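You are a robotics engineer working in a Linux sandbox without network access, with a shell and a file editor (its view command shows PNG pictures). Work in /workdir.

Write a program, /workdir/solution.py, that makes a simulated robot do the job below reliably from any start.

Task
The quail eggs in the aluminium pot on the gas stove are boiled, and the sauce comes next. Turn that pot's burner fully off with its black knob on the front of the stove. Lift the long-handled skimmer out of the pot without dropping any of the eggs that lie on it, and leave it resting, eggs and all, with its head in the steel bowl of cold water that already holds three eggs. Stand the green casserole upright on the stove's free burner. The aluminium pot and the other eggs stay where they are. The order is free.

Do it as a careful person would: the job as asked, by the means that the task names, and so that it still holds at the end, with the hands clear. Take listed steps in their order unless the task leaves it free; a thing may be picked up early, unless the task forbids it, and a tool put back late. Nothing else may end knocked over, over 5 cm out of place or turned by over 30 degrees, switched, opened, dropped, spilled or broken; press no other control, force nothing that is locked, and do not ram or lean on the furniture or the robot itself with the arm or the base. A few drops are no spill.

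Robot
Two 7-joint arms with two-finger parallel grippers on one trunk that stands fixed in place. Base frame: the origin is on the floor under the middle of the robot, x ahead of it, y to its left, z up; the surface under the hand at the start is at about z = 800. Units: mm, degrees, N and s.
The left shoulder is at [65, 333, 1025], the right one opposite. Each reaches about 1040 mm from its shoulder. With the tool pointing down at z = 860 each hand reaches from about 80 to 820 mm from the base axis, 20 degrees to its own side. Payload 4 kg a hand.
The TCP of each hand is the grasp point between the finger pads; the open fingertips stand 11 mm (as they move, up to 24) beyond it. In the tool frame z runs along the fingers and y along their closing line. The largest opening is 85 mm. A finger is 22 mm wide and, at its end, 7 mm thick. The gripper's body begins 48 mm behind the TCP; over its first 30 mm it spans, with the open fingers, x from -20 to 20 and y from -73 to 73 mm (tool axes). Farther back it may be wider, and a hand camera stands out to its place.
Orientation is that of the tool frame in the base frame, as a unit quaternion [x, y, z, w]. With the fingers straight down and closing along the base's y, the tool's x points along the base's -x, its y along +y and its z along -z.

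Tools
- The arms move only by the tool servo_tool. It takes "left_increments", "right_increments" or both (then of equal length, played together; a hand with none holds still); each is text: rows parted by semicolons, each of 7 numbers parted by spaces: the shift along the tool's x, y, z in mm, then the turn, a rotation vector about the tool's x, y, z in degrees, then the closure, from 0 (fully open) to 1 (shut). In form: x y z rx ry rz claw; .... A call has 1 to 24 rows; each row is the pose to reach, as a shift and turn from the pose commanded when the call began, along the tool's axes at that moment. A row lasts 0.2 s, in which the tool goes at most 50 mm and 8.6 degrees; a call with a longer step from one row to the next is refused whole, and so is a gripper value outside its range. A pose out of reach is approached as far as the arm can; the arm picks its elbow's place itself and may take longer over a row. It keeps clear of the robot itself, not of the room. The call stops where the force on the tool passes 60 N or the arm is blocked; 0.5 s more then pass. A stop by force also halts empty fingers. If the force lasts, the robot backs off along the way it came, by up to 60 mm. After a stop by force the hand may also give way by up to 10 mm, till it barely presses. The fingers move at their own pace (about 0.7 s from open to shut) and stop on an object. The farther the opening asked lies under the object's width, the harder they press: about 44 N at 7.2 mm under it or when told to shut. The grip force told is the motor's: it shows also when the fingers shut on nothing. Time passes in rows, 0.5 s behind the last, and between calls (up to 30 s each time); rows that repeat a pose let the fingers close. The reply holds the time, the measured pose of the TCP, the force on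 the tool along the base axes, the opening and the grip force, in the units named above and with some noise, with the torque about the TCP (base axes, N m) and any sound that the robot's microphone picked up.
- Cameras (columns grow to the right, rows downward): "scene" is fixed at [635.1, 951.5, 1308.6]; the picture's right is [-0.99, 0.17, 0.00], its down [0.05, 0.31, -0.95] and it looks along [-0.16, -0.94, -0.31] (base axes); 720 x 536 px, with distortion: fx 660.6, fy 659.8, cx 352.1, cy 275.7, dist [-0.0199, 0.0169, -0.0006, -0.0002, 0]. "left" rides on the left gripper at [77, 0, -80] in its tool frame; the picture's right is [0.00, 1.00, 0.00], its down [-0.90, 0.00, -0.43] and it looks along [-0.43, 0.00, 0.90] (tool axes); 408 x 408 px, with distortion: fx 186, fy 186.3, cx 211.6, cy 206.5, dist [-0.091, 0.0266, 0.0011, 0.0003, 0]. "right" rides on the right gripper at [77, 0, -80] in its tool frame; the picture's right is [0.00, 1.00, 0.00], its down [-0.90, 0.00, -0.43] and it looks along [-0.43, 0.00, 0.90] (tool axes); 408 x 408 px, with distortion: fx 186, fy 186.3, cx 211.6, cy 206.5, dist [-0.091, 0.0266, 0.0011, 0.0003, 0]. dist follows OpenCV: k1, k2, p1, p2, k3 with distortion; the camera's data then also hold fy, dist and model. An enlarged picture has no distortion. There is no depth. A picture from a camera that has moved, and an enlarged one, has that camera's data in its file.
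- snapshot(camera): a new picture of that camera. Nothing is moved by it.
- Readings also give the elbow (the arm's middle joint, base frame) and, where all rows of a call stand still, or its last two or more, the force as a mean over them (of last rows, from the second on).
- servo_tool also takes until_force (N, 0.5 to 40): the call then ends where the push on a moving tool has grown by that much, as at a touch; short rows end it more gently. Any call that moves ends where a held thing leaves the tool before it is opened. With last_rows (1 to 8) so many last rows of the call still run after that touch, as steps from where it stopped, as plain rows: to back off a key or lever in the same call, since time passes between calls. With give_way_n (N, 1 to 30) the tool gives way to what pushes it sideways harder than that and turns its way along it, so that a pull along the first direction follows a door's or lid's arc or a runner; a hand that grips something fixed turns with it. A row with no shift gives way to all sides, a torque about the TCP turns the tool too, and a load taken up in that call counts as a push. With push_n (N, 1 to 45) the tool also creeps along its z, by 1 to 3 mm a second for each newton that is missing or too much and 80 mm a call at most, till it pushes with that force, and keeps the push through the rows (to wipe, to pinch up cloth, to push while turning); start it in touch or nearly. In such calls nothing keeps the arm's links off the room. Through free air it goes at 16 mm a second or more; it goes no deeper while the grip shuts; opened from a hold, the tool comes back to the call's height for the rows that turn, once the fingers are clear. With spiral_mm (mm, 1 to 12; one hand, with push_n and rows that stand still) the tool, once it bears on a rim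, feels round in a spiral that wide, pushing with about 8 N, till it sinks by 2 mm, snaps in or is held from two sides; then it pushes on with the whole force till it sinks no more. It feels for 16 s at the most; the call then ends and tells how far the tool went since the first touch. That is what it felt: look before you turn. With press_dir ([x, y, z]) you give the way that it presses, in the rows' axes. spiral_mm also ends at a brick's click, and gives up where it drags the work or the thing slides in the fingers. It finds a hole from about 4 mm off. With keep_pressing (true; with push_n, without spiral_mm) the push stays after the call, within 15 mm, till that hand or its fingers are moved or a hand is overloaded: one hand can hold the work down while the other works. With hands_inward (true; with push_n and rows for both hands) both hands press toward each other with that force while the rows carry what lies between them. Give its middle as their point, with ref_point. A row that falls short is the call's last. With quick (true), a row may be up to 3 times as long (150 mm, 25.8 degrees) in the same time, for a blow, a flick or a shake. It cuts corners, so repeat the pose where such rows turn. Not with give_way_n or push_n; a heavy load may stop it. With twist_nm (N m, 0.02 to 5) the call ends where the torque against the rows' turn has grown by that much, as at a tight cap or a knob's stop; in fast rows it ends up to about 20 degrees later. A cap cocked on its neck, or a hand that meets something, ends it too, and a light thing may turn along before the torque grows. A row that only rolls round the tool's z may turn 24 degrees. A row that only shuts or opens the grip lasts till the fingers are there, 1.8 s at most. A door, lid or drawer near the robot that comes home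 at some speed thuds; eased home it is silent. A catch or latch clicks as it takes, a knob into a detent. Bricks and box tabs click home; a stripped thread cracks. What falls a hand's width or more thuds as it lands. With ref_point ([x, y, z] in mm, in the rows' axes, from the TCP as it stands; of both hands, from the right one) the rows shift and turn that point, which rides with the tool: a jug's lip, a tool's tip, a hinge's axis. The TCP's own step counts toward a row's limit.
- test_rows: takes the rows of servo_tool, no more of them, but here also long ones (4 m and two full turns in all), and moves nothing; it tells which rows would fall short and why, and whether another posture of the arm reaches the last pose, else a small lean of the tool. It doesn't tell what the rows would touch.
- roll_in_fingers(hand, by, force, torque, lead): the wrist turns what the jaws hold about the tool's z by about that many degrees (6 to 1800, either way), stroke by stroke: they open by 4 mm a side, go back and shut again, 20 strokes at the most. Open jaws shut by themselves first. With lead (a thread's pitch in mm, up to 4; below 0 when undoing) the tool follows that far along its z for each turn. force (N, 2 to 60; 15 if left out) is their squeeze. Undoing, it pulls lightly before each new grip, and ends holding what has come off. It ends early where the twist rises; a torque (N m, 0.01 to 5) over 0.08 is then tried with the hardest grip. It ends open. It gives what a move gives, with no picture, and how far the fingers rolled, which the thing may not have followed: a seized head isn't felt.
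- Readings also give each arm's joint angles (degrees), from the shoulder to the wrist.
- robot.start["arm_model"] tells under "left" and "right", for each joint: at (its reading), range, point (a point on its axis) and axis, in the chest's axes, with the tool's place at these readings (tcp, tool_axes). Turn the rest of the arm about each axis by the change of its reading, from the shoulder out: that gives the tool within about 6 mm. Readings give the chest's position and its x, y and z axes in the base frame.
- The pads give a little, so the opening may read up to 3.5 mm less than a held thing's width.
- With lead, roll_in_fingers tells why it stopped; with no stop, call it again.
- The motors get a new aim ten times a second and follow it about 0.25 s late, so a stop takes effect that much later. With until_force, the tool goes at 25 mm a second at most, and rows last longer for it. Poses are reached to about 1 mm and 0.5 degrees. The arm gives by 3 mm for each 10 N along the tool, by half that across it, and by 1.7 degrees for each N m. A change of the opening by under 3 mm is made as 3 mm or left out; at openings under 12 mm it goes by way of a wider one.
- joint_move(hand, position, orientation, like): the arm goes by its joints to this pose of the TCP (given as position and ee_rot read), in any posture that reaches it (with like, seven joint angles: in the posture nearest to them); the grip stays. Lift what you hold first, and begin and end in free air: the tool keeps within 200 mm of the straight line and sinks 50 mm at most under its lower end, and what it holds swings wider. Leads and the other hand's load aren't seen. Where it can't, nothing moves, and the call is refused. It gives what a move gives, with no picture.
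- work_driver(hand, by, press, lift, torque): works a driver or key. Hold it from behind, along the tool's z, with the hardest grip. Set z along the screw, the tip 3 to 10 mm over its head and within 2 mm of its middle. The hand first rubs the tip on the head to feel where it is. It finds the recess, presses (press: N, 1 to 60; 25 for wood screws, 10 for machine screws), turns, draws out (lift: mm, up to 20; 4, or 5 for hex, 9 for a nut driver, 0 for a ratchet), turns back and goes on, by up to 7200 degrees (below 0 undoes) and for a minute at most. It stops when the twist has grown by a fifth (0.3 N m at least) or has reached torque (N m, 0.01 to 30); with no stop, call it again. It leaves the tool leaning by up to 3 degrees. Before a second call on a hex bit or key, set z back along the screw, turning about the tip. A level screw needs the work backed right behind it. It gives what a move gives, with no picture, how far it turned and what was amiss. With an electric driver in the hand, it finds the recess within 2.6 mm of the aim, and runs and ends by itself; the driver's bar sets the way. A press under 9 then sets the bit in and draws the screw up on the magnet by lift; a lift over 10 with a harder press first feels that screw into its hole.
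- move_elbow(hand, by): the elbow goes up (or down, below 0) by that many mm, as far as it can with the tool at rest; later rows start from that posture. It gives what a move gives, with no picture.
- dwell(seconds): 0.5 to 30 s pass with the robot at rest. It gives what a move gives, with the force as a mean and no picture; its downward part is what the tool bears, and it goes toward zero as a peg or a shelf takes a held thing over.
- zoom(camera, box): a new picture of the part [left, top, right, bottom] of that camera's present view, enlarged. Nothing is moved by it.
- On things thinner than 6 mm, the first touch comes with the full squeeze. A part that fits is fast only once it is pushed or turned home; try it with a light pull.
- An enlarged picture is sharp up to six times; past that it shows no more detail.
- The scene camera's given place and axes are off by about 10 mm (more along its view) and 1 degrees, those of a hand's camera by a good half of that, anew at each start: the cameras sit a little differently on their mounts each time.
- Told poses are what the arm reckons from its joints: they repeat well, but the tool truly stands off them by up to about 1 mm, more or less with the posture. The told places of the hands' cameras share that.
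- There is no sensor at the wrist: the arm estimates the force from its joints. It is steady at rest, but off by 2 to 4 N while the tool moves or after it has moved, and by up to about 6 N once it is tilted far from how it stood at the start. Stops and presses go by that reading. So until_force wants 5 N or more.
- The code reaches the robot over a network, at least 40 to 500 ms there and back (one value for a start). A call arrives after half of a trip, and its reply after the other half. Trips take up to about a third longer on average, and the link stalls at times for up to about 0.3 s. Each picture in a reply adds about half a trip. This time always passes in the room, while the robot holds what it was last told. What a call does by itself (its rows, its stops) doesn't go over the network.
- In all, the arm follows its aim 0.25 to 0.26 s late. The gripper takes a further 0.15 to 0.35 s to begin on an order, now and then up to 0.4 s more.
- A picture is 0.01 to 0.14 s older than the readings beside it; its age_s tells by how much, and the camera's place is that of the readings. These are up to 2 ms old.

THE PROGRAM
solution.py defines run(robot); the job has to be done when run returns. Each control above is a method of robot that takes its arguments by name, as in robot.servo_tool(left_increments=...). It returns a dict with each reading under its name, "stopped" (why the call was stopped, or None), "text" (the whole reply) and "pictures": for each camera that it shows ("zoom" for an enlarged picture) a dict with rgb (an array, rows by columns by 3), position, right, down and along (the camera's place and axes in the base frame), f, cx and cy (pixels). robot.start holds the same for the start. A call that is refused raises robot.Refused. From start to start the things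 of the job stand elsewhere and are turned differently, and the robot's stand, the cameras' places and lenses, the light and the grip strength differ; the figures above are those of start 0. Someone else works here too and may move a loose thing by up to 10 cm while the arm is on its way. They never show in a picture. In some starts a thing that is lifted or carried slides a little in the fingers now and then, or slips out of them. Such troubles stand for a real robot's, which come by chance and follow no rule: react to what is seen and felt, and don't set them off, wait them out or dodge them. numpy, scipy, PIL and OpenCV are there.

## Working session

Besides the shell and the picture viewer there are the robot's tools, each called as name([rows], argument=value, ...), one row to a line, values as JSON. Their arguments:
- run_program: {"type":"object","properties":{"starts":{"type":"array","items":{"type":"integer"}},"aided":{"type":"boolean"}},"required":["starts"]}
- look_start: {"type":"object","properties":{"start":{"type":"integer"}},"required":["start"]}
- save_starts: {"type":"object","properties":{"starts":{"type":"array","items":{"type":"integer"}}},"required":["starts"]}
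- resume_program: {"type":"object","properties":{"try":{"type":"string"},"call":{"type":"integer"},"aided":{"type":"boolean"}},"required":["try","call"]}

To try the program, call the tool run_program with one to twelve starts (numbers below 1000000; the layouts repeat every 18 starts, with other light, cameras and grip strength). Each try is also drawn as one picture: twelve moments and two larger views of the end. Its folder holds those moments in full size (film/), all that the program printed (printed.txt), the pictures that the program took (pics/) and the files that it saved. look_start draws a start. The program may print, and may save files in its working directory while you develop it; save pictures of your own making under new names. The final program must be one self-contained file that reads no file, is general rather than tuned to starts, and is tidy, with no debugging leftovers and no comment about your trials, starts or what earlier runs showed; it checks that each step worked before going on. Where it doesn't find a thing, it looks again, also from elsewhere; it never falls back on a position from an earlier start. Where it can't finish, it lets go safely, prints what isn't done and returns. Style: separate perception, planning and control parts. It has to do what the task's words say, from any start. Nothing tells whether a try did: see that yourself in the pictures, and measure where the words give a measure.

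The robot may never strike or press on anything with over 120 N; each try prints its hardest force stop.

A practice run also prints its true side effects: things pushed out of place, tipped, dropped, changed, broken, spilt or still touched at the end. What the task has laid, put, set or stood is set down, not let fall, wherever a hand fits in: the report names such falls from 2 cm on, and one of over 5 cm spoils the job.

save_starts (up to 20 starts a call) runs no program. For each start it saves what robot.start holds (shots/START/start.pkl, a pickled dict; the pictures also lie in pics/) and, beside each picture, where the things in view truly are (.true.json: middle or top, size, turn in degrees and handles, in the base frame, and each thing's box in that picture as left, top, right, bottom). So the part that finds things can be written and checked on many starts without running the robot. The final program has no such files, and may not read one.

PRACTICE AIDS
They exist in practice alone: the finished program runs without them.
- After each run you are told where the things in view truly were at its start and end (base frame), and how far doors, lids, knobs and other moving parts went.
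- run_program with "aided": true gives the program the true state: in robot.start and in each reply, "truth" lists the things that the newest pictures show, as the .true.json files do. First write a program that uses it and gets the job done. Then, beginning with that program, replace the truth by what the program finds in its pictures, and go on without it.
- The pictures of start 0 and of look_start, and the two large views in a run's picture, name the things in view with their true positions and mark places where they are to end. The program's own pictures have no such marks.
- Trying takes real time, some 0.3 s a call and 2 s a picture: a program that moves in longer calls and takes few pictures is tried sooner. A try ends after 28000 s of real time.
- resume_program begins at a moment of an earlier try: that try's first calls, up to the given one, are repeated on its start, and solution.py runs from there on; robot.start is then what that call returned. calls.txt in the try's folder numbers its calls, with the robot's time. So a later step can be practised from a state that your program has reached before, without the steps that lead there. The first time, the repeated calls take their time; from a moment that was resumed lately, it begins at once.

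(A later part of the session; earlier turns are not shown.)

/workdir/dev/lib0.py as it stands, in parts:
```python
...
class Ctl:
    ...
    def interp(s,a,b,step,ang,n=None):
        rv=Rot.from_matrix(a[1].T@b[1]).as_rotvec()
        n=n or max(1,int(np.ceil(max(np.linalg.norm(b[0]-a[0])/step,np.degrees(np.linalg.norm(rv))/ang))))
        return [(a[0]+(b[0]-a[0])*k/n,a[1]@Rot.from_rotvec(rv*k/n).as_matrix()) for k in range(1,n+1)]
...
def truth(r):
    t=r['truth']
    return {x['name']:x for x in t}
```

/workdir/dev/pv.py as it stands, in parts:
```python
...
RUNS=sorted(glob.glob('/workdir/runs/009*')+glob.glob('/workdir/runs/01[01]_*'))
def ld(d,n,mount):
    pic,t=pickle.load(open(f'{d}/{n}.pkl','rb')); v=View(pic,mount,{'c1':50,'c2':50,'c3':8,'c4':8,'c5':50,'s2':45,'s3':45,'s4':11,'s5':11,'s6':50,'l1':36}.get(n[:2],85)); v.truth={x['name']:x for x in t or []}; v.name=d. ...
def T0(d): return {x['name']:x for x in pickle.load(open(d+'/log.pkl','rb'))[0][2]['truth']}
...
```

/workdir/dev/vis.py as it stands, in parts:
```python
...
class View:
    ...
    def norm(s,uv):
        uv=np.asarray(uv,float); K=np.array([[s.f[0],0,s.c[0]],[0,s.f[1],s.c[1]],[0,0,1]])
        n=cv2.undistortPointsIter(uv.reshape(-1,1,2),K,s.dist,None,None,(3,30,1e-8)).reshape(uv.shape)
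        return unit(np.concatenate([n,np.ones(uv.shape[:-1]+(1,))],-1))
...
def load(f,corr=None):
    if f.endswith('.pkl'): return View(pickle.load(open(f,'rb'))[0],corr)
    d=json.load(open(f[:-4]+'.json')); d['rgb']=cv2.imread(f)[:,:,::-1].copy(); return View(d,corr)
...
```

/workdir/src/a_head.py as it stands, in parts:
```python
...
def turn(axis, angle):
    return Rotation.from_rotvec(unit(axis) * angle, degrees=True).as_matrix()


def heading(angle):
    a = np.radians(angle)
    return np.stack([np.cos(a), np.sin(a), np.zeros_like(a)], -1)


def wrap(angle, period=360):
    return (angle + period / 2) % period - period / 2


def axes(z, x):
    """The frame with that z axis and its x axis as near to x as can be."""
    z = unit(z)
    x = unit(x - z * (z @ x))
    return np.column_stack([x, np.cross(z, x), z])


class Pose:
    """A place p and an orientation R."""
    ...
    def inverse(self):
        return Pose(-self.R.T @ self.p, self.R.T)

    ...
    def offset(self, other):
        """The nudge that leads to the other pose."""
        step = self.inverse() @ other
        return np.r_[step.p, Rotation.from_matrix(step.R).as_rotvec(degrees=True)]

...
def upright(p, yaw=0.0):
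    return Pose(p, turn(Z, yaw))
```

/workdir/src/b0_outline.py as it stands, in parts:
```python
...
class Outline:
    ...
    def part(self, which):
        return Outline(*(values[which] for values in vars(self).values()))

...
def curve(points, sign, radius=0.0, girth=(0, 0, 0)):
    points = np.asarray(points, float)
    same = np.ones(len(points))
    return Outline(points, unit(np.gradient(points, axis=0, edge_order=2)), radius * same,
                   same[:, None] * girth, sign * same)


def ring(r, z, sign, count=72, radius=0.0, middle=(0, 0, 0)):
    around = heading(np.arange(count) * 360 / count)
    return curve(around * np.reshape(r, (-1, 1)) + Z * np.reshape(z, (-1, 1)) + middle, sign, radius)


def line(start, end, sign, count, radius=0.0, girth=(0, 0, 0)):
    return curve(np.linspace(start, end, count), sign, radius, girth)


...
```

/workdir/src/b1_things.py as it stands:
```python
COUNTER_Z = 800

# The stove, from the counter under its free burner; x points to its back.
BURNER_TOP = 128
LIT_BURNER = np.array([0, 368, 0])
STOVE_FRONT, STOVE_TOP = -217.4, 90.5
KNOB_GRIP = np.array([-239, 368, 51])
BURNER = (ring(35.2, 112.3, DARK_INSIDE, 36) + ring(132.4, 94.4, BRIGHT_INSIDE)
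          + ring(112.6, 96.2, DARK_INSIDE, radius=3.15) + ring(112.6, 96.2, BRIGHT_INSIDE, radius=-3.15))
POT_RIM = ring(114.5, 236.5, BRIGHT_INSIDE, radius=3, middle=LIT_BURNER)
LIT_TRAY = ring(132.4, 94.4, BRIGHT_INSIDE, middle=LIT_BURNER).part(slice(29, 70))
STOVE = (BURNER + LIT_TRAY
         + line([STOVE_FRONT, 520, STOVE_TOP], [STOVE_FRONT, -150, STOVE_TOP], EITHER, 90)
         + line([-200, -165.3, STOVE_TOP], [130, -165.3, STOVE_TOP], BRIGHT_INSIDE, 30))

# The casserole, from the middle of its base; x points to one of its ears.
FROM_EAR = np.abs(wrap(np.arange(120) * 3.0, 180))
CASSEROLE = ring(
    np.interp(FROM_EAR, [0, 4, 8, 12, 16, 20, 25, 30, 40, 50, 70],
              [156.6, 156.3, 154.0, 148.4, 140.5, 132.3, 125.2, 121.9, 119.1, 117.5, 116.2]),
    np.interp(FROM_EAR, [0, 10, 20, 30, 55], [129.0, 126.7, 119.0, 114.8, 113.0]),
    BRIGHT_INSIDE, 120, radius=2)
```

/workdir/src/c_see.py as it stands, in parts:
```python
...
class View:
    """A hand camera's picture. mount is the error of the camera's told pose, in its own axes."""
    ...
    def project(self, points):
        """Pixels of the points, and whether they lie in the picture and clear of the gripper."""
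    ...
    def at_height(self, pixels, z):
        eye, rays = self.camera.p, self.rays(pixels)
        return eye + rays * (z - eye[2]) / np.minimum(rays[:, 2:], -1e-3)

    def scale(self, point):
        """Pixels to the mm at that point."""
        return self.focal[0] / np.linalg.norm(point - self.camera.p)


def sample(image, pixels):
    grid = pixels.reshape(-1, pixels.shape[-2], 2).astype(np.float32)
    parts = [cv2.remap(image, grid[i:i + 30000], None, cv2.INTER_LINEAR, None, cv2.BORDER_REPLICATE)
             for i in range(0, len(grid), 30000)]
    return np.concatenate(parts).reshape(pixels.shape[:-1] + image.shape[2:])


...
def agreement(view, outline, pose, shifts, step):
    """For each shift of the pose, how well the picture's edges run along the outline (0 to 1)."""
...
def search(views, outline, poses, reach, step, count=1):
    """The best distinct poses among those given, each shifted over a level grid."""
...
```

```bash
cd /workdir && cat >> src/b1_things.py <<'E'

# The bowl, from the middle of its base.
BOWL_RADIUS, BOWL_HEIGHT = 105, 86
BOWL = ring(103, 84.5, BRIGHT_INSIDE, radius=1)

CARTON_RADIUS, CARTON_HEIGHT = 42, 135

# The skimmer with its head level, from the place where it is gripped; x points to the grip's end.
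ALONG_GRIP = turn(Y, -24) @ X
HEAD_MIDDLE = np.array([-257.3, 0, -103.8])
HEAD = ring(62.5, 0, EITHER, radius=0.5, middle=HEAD_MIDDLE)
SHANK = [ALONG_GRIP * s + Y * w for s, w in zip(np.arange(-82, -140, -6), np.interp(
    np.arange(82, 140, 6), [82, 100, 138], [12, 12, 7]))]
HANDLE = (line(ALONG_GRIP * 30, ALONG_GRIP * -66, DARK_INSIDE, 24, 3, (0, 7, 1.7))
          + line(ALONG_GRIP * -66, ALONG_GRIP * 30, DARK_INSIDE, 24, 3, (0, 7, 1.7))
          + line(ALONG_GRIP * 33 - Y * 6, ALONG_GRIP * 33 + Y * 6, EITHER, 6, 3, (0, 0, 1.5))
          + line(ALONG_GRIP * -75 + [0, 7, 4.7], ALONG_GRIP * -75 + [0, -7, 4.7], DARK_INSIDE, 8)
          + curve(SHANK, EITHER) + curve(np.array(SHANK)[::-1] * [1, -1, 1], EITHER))
SKIMMER_IN_POT = Pose([230, 19, 304], turn(Y, -3))


E
cat > src/c_things.py <<'E'
# ---------------------------------------------------------------------------------------------
# Perception: the things of the job
# ---------------------------------------------------------------------------------------------

def best_fit(views, outline, candidates, freedom, least, reaches=(7, 4, 2.5, 2)):
    """The pose of the best supported candidate, or None if none has the least support."""
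    fits = [fit(views, outline, pose, freedom, reaches) for pose in candidates]
    best = max(fits, key=lambda f: f.support, default=None)
    return best.pose if best and best.support >= least else None


def find_burner(view, around):
    candidates = search([view], BURNER.part(slice(0, None, 3)), [upright(around)], (180, 260), 5, 3)
    return best_fit([view], BURNER, candidates, [20, 20, 8, 0, 0, 0], 0.6)


def survey_stove(views, burner):
    """The stove's pose from views at several rolls, which also give the camera's mounting error."""
    pose = upright([*burner.p[:2], COUNTER_Z])
    for outline, freedom, reaches in ((BURNER.part(slice(0, 108)), [20, 20, 0, 0, 0, 0], (18, 12, 7)),
                                      (STOVE, [20, 20, 0, 0, 0, 5], (10, 6, 3)),
                                      (STOVE, [20, 20, 2, 0, 0, 5], (4, 2.5, 2))):
        found = fit(views, outline, pose, freedom, reaches, calibrate=True)
        pose, views[0].mount[:] = found.pose, found.mount
    return pose if found.support > 0.65 else None


def find_casserole(view, around, reach):
    """The casserole, standing at the height of the given place and within reach of it."""
    poses = [upright(around, yaw) for yaw in range(0, 180, 12)]
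    candidates = search([view], CASSEROLE.part(slice(0, None, 2)), poses, reach, 8, 3)
    return best_fit([view], CASSEROLE, candidates, [15, 15, 1, 0, 0, 12], 0.68, (12, 7, 4, 2.5))


def find_bowl(view, around, reach, casserole=None):
    candidates = search([view], BOWL, [upright(around)], reach, 4, 4)
    if casserole:
        candidates = [c for c in candidates if np.linalg.norm(c.p - casserole.p) > 150]
    return best_fit([view], BOWL, candidates, [10, 10, 1.5, 0.7, 0.7, 0], 0.6)


def find_carton(view, counter_z):
    """The place of the carton, told by its yellow cap on a red top, or None."""
    red, green, blue = np.moveaxis(view.rgb + 1, -1, 0)
    yellow = (red > 110) & (green > 0.66 * red) & (blue < 0.62 * green)
    scarlet = (red > 70) & (green < 0.55 * red) & (blue < 0.6 * red)
    count, labels, stats, middles = cv2.connectedComponentsWithStats(yellow.astype(np.uint8))
    best, most = None, 0
    for i in range(1, count):
        cap = view.at_height(middles[i], counter_z + CARTON_HEIGHT)[0]
        area = stats[i, cv2.CC_STAT_AREA] / view.scale(cap) ** 2
        if 150 < area < 2500:
            around = cap + heading(np.arange(0, 360, 10)) * 22 - Z * 15
            share = sample(scarlet.astype(np.float32), view.project(around)[0]).mean()
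            if share > max(most, 0.25):
                best, most = np.array([*cap[:2], counter_z]), share
    return best


def flame_area(view, stove):
    """The area in mm2 of blue flame that shows under the pot."""
    middle = stove.at(LIT_BURNER + Z * 115)
    ring_points = middle + heading(np.arange(0, 360, 20)) * 65
    pixels = view.project(np.r_[ring_points - Z * 12, ring_points + Z * 15])[0]
    region = cv2.fillConvexPoly(np.zeros(view.light.shape, np.uint8),
                                cv2.convexHull(pixels.astype(np.int32)), 1) > 0
    if not region.any():
        return 0.0
    colours = view.rgb[region] + 10
    blueness = colours[:, 2] / colours[:, 0]
    flame = (blueness > 1.35 * np.median(blueness)) & (colours[:, 2] > 110)
    return flame.sum() / view.scale(middle) ** 2


def find_skimmer_in_pot(views, stove):
    """The skimmer as it leans on the pot's rim; the first view is the one from above."""
    pot = stove.at(LIT_BURNER)
    poses = [upright(pot, yaw) @ SKIMMER_IN_POT for yaw in np.arange(-160, -74, 4)]
    candidates = search(views[:1], HANDLE, poses, 42, 3, 4)
    return best_fit(views, HANDLE, candidates, [8, 8, 8, 1.5, 1.5, 4], 0.6, (9, 6, 4, 2.5, 2))


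def find_held_skimmer(view, expected):
    """The held skimmer, which may have slid along the pads or swung between them."""
    normal = np.cross(ALONG_GRIP, Y)
    poses = [expected @ Pose(ALONG_GRIP * slide, turn(normal, swing))
             for slide in (-30, -15, 0, 12) for swing in np.arange(-16, 16.1, 0.8)]
    scores = [agreement(view, HEAD, pose, np.zeros((1, 3)), 5)[0] for pose in poses]
    candidates = [expected] + [poses[i] for i in np.argsort(scores)[-3:]]
    return best_fit([view], HEAD, candidates, [6, 3, 3, 2, 1, 3], 0.7, (6, 4, 2.5, 2))


E
cat > dev/t4.py <<'E'
exec(open('/workdir/dev/pv.py').read())
MM=pickle.load(open('/workdir/dev/mounts.pkl','rb'))
SUP=[]
_fit=fit
def fit(*a,**k):
    f=_fit(*a,**k); SUP.append(round(f.support,2)); return f
def sup():
    s=sorted(SUP,reverse=True)[:3]; SUP.clear(); return [float(x) for x in s]
GRIP=Pose([0,0,0],axes(-turn(Y,-24)@X,Y))
def toolpose(v):
    T=np.radians(25.55); C=Pose([77,0,-80],np.array([[0,1,0],[-np.cos(T),0,-np.sin(T)],[-np.sin(T),0,np.cos(T)]]).T)
    return v.told@C.inverse()
if __name__=='__main__':
  for d in RUNS:
    m=MM[d]; T=T0(d); B=upright(np.r_[T['right burner']['top'][:2],800]); out=[d[-7:]]
    out+=['fl']+[round(float(flame_area(ld(d,n,m),B))) for n in ('v6','v7','v8')]
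    for n in('c0','c1','c2'):
        v=ld(d,n,m); t=v.truth['green casserole']; c=np.array(t['centre'])-[0,0,65]; t0=time.time()
        p=find_casserole(v,c+[33,-41,0],120); out+=[n,None if p is None else np.r_[(p.p-c)[:2],wrap(p.yaw-t['yaw'],180)],sup()[0]]
    if os.path.exists(d+'/s5z.pkl'):
        u=heading(-121.); nom=Pose(np.r_[T['skimmer']['centre'][:2],1104]+140*u,turn(Z,-121)@turn(Y,-3))
        p=find_skimmer_in_pot([ld(d,n,m) for n in('s0z','s1z')],B); out+=['sk',p and nom.offset(p),sup()]
        for n in('s4z','s5z'):
            v=ld(d,n,m); e=toolpose(v)@GRIP.inverse(); p=find_held_skimmer(v,e@Pose([8,0,3.5],turn(np.cross(ALONG_GRIP,Y),5))); out+=[p and p.at(HEAD_MIDDLE)-e.at(HEAD_MIDDLE),sup()[0]]
    print(*out)
E
time python3 dev/t4.py
```

```text
_start0 fl 542 483 0 c0 [ 0.2 -0.1  1. ] 0.93 c1 [-0.6 -2.4  1.2] 0.71 c2 None 0.48 sk [ 0.2 -1.3  0.7  0.7  0.5  0. ] [0.85, 0.85, 0.55] None 0.61 None 0.61
_start1 fl 732 686 0 c0 [-0.1  0.3 -0.2] 0.85 c1 [-0.7  1.2  0.5] 0.84 c2 None 0.42 sk [ 0.4  0.4 -0.3  0.7  0.1  0.1] [0.81, 0.54, 0.51] None 0.49 [-2.1  6.  -1.2] 0.86
_start2 fl 438 571 0 c0 [-0.  -0.4 -0.2] 0.94 c1 [ 0.4  0.3 -0.5] 0.93 c2 None 0.5 sk [ 0.4  1.4 -1.9  0.5  0.3  0.6] [0.85, 0.85, 0.55] [ 0.9 16.2 -7. ] 0.83 None 0.53
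_start3 fl 502 303 0 c0 [-0.1 -0.7  0.1] 0.99 c1 [-0.3 -2.5 -0.5] 0.86 c2 None 0.48
start10 fl 652 447 0 c0 [ 0.7  1.1 -0. ] 0.8 c1 [0.  1.  0.5] 0.91 c2 None 0.65 sk [ 0.5 -0.   0.1  0.7  0.5  0.1] [0.83, 0.58, 0.51] [-1.5 25.2 -7.6] 0.76 [-1.4 -5.8  2.4] 0.88
_start5 fl 501 440 0 c0 [ 0.7 -0.2  0.6] 0.88 c1 [ 1.  -1.4  0.6] 0.74 c2 None 0.56 sk [-0.1 -0.6 -0.7  0.6  0.6  0.2] [0.86, 0.86, 0.52] [-0.7  6.3 -2.9] 0.85 None 0.69
_start6 fl 362 285 0 c0 [0.6 0.9 0.4] 0.84 c1 [0.2 0.6 0.5] 0.8 c2 None 0.54 sk [0.7 0.6 0.6 0.6 0.4 0.6] [0.83, 0.83, 0.63] None 0.6 [ 0.4 -3.8  2.4] 0.93
_start7 fl 351 465 0 c0 [-0.3  0.2 -0.9] 0.76 c1 [-0.7  0.  -0.9] 0.69 c2 None 0.35 sk [ 0.7  1.7 -1.5  0.9  0.5  0.7] [0.85, 0.84, 0.56] None 0.62 [12.7 19.6 -9.4] 0.71
_start8 fl 713 706 0 c0 [-0.8  0.1  0.1] 0.98 c1 None 0.67 c2 None 0.29 sk [ 0.9  0.3 -0.1  1.1  0.1  0.8] [0.82, 0.81, 0.47] None 0.69 None 0.5
_start9 fl 371 310 0 c0 [ 0.1 -0.7  0.5] 0.99 c1 None 0.67 c2 None 0.58 sk [-0.2 -0.9  0.8  1.  -0.3  0.7] [0.92, 0.91, 0.62] [ 0.1 19.8 -6.9] 0.86 None 0.65
start11 fl 295 341 0 c0 [ 0.2  1.1 -0.1] 0.98 c1 [0.1 0.3 0.3] 0.9 c2 None 0.55 sk [ 0.  -1.4 -0.5  0.9  0.5  0.3] [0.94, 0.93, 0.74] None 0.64 None 0.65
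start12 fl 441 531 0 c0 [-1.4  0.4 -0.7] 0.96 c1 [-1.7 -0.4 -0.9] 0.93 c2 None 0.56 sk [ 1.1  0.9 -0.1  0.6  0.3  0.7] [0.82, 0.82, 0.52] None 0.66 None 0.65
start13 fl 366 465 0 c0 [ 0.3 -1.1  0.7] 0.98 c1 [-0.2 -3.2  0.8] 0.76 c2 None 0.67 sk [ 0.  -0.1 -0.   1.1  0.2  0.3] [0.9, 0.89, 0.88] None 0.57 [-3.1  4.6 -0.8] 0.88
start14 fl 417 524 0 c0 [ 0.7 -0.2  0. ] 0.89 c1 None 0.5 c2 [ 0.  -0.7  0.1] 0.71 sk [0.6 0.4 0.1 0.7 0.4 0.4] [0.84, 0.84, 0.61] None 0.46 [ 1.9 -5.4  2. ] 0.91
start15 fl 490 497 0 c0 [-0.1  1.4  0.2] 0.92 c1 [-0.5  0.7 -0.1] 0.8 c2 [-1.2  1.   0.6] 0.86 sk [1.3 0.9 0.1 1.1 0.2 0.7] [0.88, 0.88, 0.69] None 0.62 [-1.   0.3 -1.9] 0.85
start16 fl 453 326 0 c0 [-0.3  0.8 -0.6] 0.84 c1 [-0.6  0.1 -0.8] 0.83 c2 None 0.33 sk [ 1.1  0.3 -0.8  0.5  0.5  0.4] [0.88, 0.88, 0.58] None 0.64 None 0.58
start17 fl 66 51 0 c0 [-1.4  0.9 -0.4] 0.92 c1 [-1.5  0.1 -0.4] 0.86 c2 None 0.4 sk [0.8 0.5 1.1 1.  0.2 0.8] [0.91, 0.9, 0.63] None 0.53 None 0.58
start18 fl 254 216 0 c0 [-1.9  0.   0.2] 0.88 c1 [-2.2 -0.9  0.3] 0.72 c2 None 0.54 sk [1.9 0.8 1.  0.7 0.2 0.5] [0.88, 0.88, 0.61] None 0.65 None 0.52
start21 fl 492 412 0 c0 [1.6 0.9 0.1] 0.98 c1 [ 1.8 -0.6 -0.1] 0.71 c2 None 0.54 sk [-1.4 -1.  -2.1  0.4 -0.2  0.3] [0.94, 0.94, 0.74] None 0.69 [-3.   1.3 -1.6] 0.91
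start22 fl 244 343 0 c0 [1.  0.4 0.3] 0.95 c1 [ 0.5 -0.3  0.3] 0.76 c2 [-0.2 -1.3 -0.1] 0.71 sk [ 1.4 -0.2  0.4  0.8  0.3  0.5] [0.81, 0.81, 0.53] None 0.64 None 0.61
real	1m56.295s
user	1m41.249s
sys	0m15.085s
```

```bash
cd /workdir && cat > dev/t5.py <<'E'
__name__='x'; exec(open('/workdir/dev/t4.py').read())
import json
for s in range(18):
    st=pickle.load(open(f'/workdir/shots/{s}/start.pkl','rb')); T={}
    for f in glob.glob(f'/workdir/shots/{s}/pics/*.true.json'):
        j=json.load(open(f))
        for t in (j if isinstance(j,list) else j['things']): T[t['name']]=t
    d=[r for r in RUNS if r.endswith('start%d'%s)]; m=MM[d[0]] if d else np.zeros(6)
    v=View(st['pictures']['right'],m,85); t=time.time()
    c=find_casserole(v,np.array([360,-180,800]),(170,330)); out=[s,'cas',c and c.p[:2]-T['green casserole']['centre'][:2],sup(),round(time.time()-t,1)]
    b=find_bowl(v,np.array([360,150,800]),(170,360),c); out+=['bowl',b and b.p[:2]-T['steel bowl']['centre'][:2],sup()]
    k=find_carton(v,800); out+=['carton',k if k is None else k[:2]-T['single cream carton']['centre'][:2]]
    if d:
        d=d[0]
        for n in('v6','v6z','s5','s5z'):
            if os.path.exists(f'{d}/{n}.pkl'):
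                w=ld(d,n,m); tb=np.array(w.truth.get('steel bowl',T['steel bowl'])['centre'])-[0,0,43]; b=find_bowl(w,tb+[30,-25,0],110); out+=[n,b and (b.p-tb)[:2],sup()[:2]]
    print(*out)
E
python3 dev/t5.py
```

```text
0 cas [2.2 1.2] [1.0, 0.35, 0.32] 1.5 bowl [6.1 1.1] [0.88, 0.36] carton [-1.   4.8] v6 [ 3.8 -1.2] [0.78, 0.74] v6z [ 3.2 -2.1] [1.0, 0.31] s5 None [0.6, 0.29] s5z None [0.35, 0.33]
1 cas [ 2.3 -1.4] [1.0, 0.47, 0.22] 1.5 bowl [ 4.6 -4. ] [0.73, 0.31, 0.3] carton [-0.5  1.5] v6 [1.9 0.8] [0.8, 0.78] v6z [ 2.1 -0.8] [0.66, 0.29] s5 [ 1.  -4.1] [0.69, 0.26] s5z [-1.4 -2. ] [0.77, 0.37]Traceback (most recent call last):
  File "/workdir/dev/t5.py", line 12, in <module>
    k=find_carton(v,800); out+=['carton',k if k is None else k[:2]-T['single cream carton']['centre'][:2]]
                                                                   ~^^^^^^^^^^^^^^^^^^^^^^^
KeyError: 'single cream carton'
```

```bash
cd /workdir; ls; ls src dev runs; wc -l src/* dev/*.py; cat src/a_head.py src/b0_outline.py src/b1_things.py
```

```text
dev
pics
runs
shots
solution.py
src
start0
dev:
ba1.py
ba2.py
ba3.py
ba4.py
cal1.py
cal2.py
chk.py
corr0_right.npy
e1.py
e2.py
e3.py
e4.py
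e5.py
e6.py
e7.py
ev.py
geo.py
hands.jpg
kin.py
lib0.py
list.py
m.jpg
m2.jpg
mont.py
mounts.pkl
pv.py
scenes0.jpg
scenes1.jpg
slide.py
t1.py
t2.py
t3.py
t4.py
t5.py
tab.py
vis.py

runs:
002_start0
003_start0
004_start0
005_start0
006_start4
007_start4
008_start4
009_start0
009_start1
009_start2
009_start3
010_start10
010_start5
010_start6
010_start7
010_start8
010_start9
011_start11
011_start12
011_start13
011_start14
011_start15
011_start16
011_start17
011_start18
011_start21
011_start22

src:
a_head.py
b0_outline.py
b1_things.py
c_see.py
c_things.py
   94 src/a_head.py
   48 src/b0_outline.py
   43 src/b1_things.py
  176 src/c_see.py
   92 src/c_things.py
   27 dev/ba1.py
   29 dev/ba2.py
   33 dev/ba3.py
   19 dev/ba4.py
   16 dev/cal1.py
   28 dev/cal2.py
    8 dev/chk.py
   18 dev/e1.py
   19 dev/e2.py
   22 dev/e3.py
   23 dev/e4.py
   33 dev/e5.py
   33 dev/e6.py
  104 dev/e7.py
    9 dev/ev.py
   47 dev/geo.py
   21 dev/kin.py
   50 dev/lib0.py
   13 dev/list.py
   11 dev/mont.py
   21 dev/pv.py
   12 dev/slide.py
    6 dev/t1.py
   13 dev/t2.py
   12 dev/t3.py
   25 dev/t4.py
   18 dev/t5.py
    6 dev/tab.py
   82 dev/vis.py
 1211 total
"""Turn the burner off, stand the casserole on the free burner, move the skimmer into the bowl.

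Parts: geometry helpers, models of the things, perception, planning, control, the job.
Lengths are in mm, angles in degrees, places in the base frame.
"""
from dataclasses import dataclass

import cv2
import numpy as np
from scipy.ndimage import gaussian_filter1d
from scipy.optimize import least_squares
from scipy.spatial.transform import Rotation


class Trouble(Exception):
    """A step cannot go on as planned."""


# ---------------------------------------------------------------------------------------------
# Geometry
# ---------------------------------------------------------------------------------------------

X, Y, Z = np.eye(3)


def unit(v):
    v = np.asarray(v, float)
    return v / np.maximum(np.linalg.norm(v, axis=-1, keepdims=True), 1e-9)


def turn(axis, angle):
    return Rotation.from_rotvec(unit(axis) * angle, degrees=True).as_matrix()


def heading(angle):
    a = np.radians(angle)
    return np.stack([np.cos(a), np.sin(a), np.zeros_like(a)], -1)


def wrap(angle, period=360):
    return (angle + period / 2) % period - period / 2


def axes(z, x):
    """The frame with that z axis and its x axis as near to x as can be."""
    z = unit(z)
    x = unit(x - z * (z @ x))
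    return np.column_stack([x, np.cross(z, x), z])


class Pose:
    """A place p and an orientation R."""

    def __init__(self, p, R=np.eye(3)):
        self.p, self.R = np.array(p, float), np.array(R, float)

    def __matmul__(self, other):
        return Pose(self.at(other.p), self.R @ other.R)

    def at(self, points):
        return np.asarray(points, float) @ self.R.T + self.p

    def inverse(self):
        return Pose(-self.R.T @ self.p, self.R.T)

    def shifted(self, by):
        return Pose(self.p + by, self.R)

    def nudged(self, by):
        """Shifted by by[:3] and turned by the rotation vector by[3:], both in its own axes."""
        return self @ Pose(by[:3], Rotation.from_rotvec(by[3:], degrees=True).as_matrix())

    def offset(self, other):
        """The nudge that leads to the other pose."""
        step = self.inverse() @ other
        return np.r_[step.p, Rotation.from_matrix(step.R).as_rotvec(degrees=True)]

    def gap(self, other):
        """Distance and angle to the other pose."""
        return np.linalg.norm(self.offset(other).reshape(2, 3), axis=1)

    @property
    def yaw(self):
        return np.degrees(np.arctan2(self.R[1, 0], self.R[0, 0]))

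    @property
    def tilt(self):
        return np.degrees(np.arccos(np.clip(self.R[2, 2], -1, 1)))


def upright(p, yaw=0.0):
    return Pose(p, turn(Z, yaw))


# ---------------------------------------------------------------------------------------------
# Models of the things: their sizes and the edges that a camera sees on them
# ---------------------------------------------------------------------------------------------

BRIGHT_INSIDE, DARK_INSIDE, EITHER = -1, 1, 0


@dataclass
class Outline:
    """Points on edges in a thing's own frame; seen from above, the inside is left of a tangent.

    A point is the core of a box (its half sizes are the girth) rounded off by a radius,
    so the edge shows that much farther out.
    """
    points: np.ndarray
    tangents: np.ndarray
    radii: np.ndarray
    girths: np.ndarray
    signs: np.ndarray

    def __add__(self, other):
        return Outline(*map(np.concatenate, zip(vars(self).values(), vars(other).values())))

    def part(self, which):
        return Outline(*(values[which] for values in vars(self).values()))

    def bulge(self, across):
        """How far the edge stands off each point in that direction (in the thing's axes)."""
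        return self.radii + (np.abs(across) * self.girths).sum(-1)


def curve(points, sign, radius=0.0, girth=(0, 0, 0)):
    points = np.asarray(points, float)
    same = np.ones(len(points))
    return Outline(points, unit(np.gradient(points, axis=0, edge_order=2)), radius * same,
                   same[:, None] * girth, sign * same)


def ring(r, z, sign, count=72, radius=0.0, middle=(0, 0, 0)):
    around = heading(np.arange(count) * 360 / count)
    return curve(around * np.reshape(r, (-1, 1)) + Z * np.reshape(z, (-1, 1)) + middle, sign, radius)


def line(start, end, sign, count, radius=0.0, girth=(0, 0, 0)):
    return curve(np.linspace(start, end, count), sign, radius, girth)


MOUNT_SPREAD = np.array([5, 5, 8, 0.6, 0.6, 0.6])
COUNTER_Z = 800

# The stove, from the counter under its free burner; x points to its back.
BURNER_TOP = 128
LIT_BURNER = np.array([0, 368, 0])
STOVE_FRONT, STOVE_TOP = -217.4, 90.5
KNOB_GRIP = np.array([-239, 368, 51])
BURNER = (ring(35.2, 112.3, DARK_INSIDE, 36) + ring(132.4, 94.4, BRIGHT_INSIDE)
          + ring(112.6, 96.2, DARK_INSIDE, radius=3.15) + ring(112.6, 96.2, BRIGHT_INSIDE, radius=-3.15))
POT_RIM = ring(114.5, 236.5, BRIGHT_INSIDE, radius=3, middle=LIT_BURNER)
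LIT_TRAY = ring(132.4, 94.4, BRIGHT_INSIDE, middle=LIT_BURNER).part(slice(29, 70))
STOVE = (BURNER + LIT_TRAY
         + line([STOVE_FRONT, 520, STOVE_TOP], [STOVE_FRONT, -150, STOVE_TOP], EITHER, 90)
         + line([-200, -165.3, STOVE_TOP], [130, -165.3, STOVE_TOP], BRIGHT_INSIDE, 30))

# The casserole, from the middle of its base; x points to one of its ears.
FROM_EAR = np.abs(wrap(np.arange(120) * 3.0, 180))
CASSEROLE = ring(
    np.interp(FROM_EAR, [0, 4, 8, 12, 16, 20, 25, 30, 40, 50, 70],
              [156.6, 156.3, 154.0, 148.4, 140.5, 132.3, 125.2, 121.9, 119.1, 117.5, 116.2]),
    np.interp(FROM_EAR, [0, 10, 20, 30, 55], [129.0, 126.7, 119.0, 114.8, 113.0]),
    BRIGHT_INSIDE, 120, radius=2)

# The bowl, from the middle of its base.
BOWL_RADIUS, BOWL_HEIGHT = 105, 86
BOWL = ring(103, 84.5, BRIGHT_INSIDE, radius=1)

CARTON_RADIUS, CARTON_HEIGHT = 42, 135

# The skimmer with its head level, from the place where it is gripped; x points to the grip's end.
ALONG_GRIP = turn(Y, -24) @ X
HEAD_MIDDLE = np.array([-257.3, 0, -103.8])
HEAD = ring(62.5, 0, EITHER, radius=0.5, middle=HEAD_MIDDLE)
SHANK = [ALONG_GRIP * s + Y * w for s, w in zip(np.arange(-82, -140, -6), np.interp(
    np.arange(82, 140, 6), [82, 100, 138], [12, 12, 7]))]
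HANDLE = (line(ALONG_GRIP * 30, ALONG_GRIP * -66, DARK_INSIDE, 24, 3, (0, 7, 1.7))
          + line(ALONG_GRIP * -66, ALONG_GRIP * 30, DARK_INSIDE, 24, 3, (0, 7, 1.7))
          + line(ALONG_GRIP * 33 - Y * 6, ALONG_GRIP * 33 + Y * 6, EITHER, 6, 3, (0, 0, 1.5))
          + line(ALONG_GRIP * -75 + [0, 7, 4.7], ALONG_GRIP * -75 + [0, -7, 4.7], DARK_INSIDE, 8)
          + curve(SHANK, EITHER) + curve(np.array(SHANK)[::-1] * [1, -1, 1], EITHER))
SKIMMER_IN_POT = Pose([230, 19, 304], turn(Y, -3))
```

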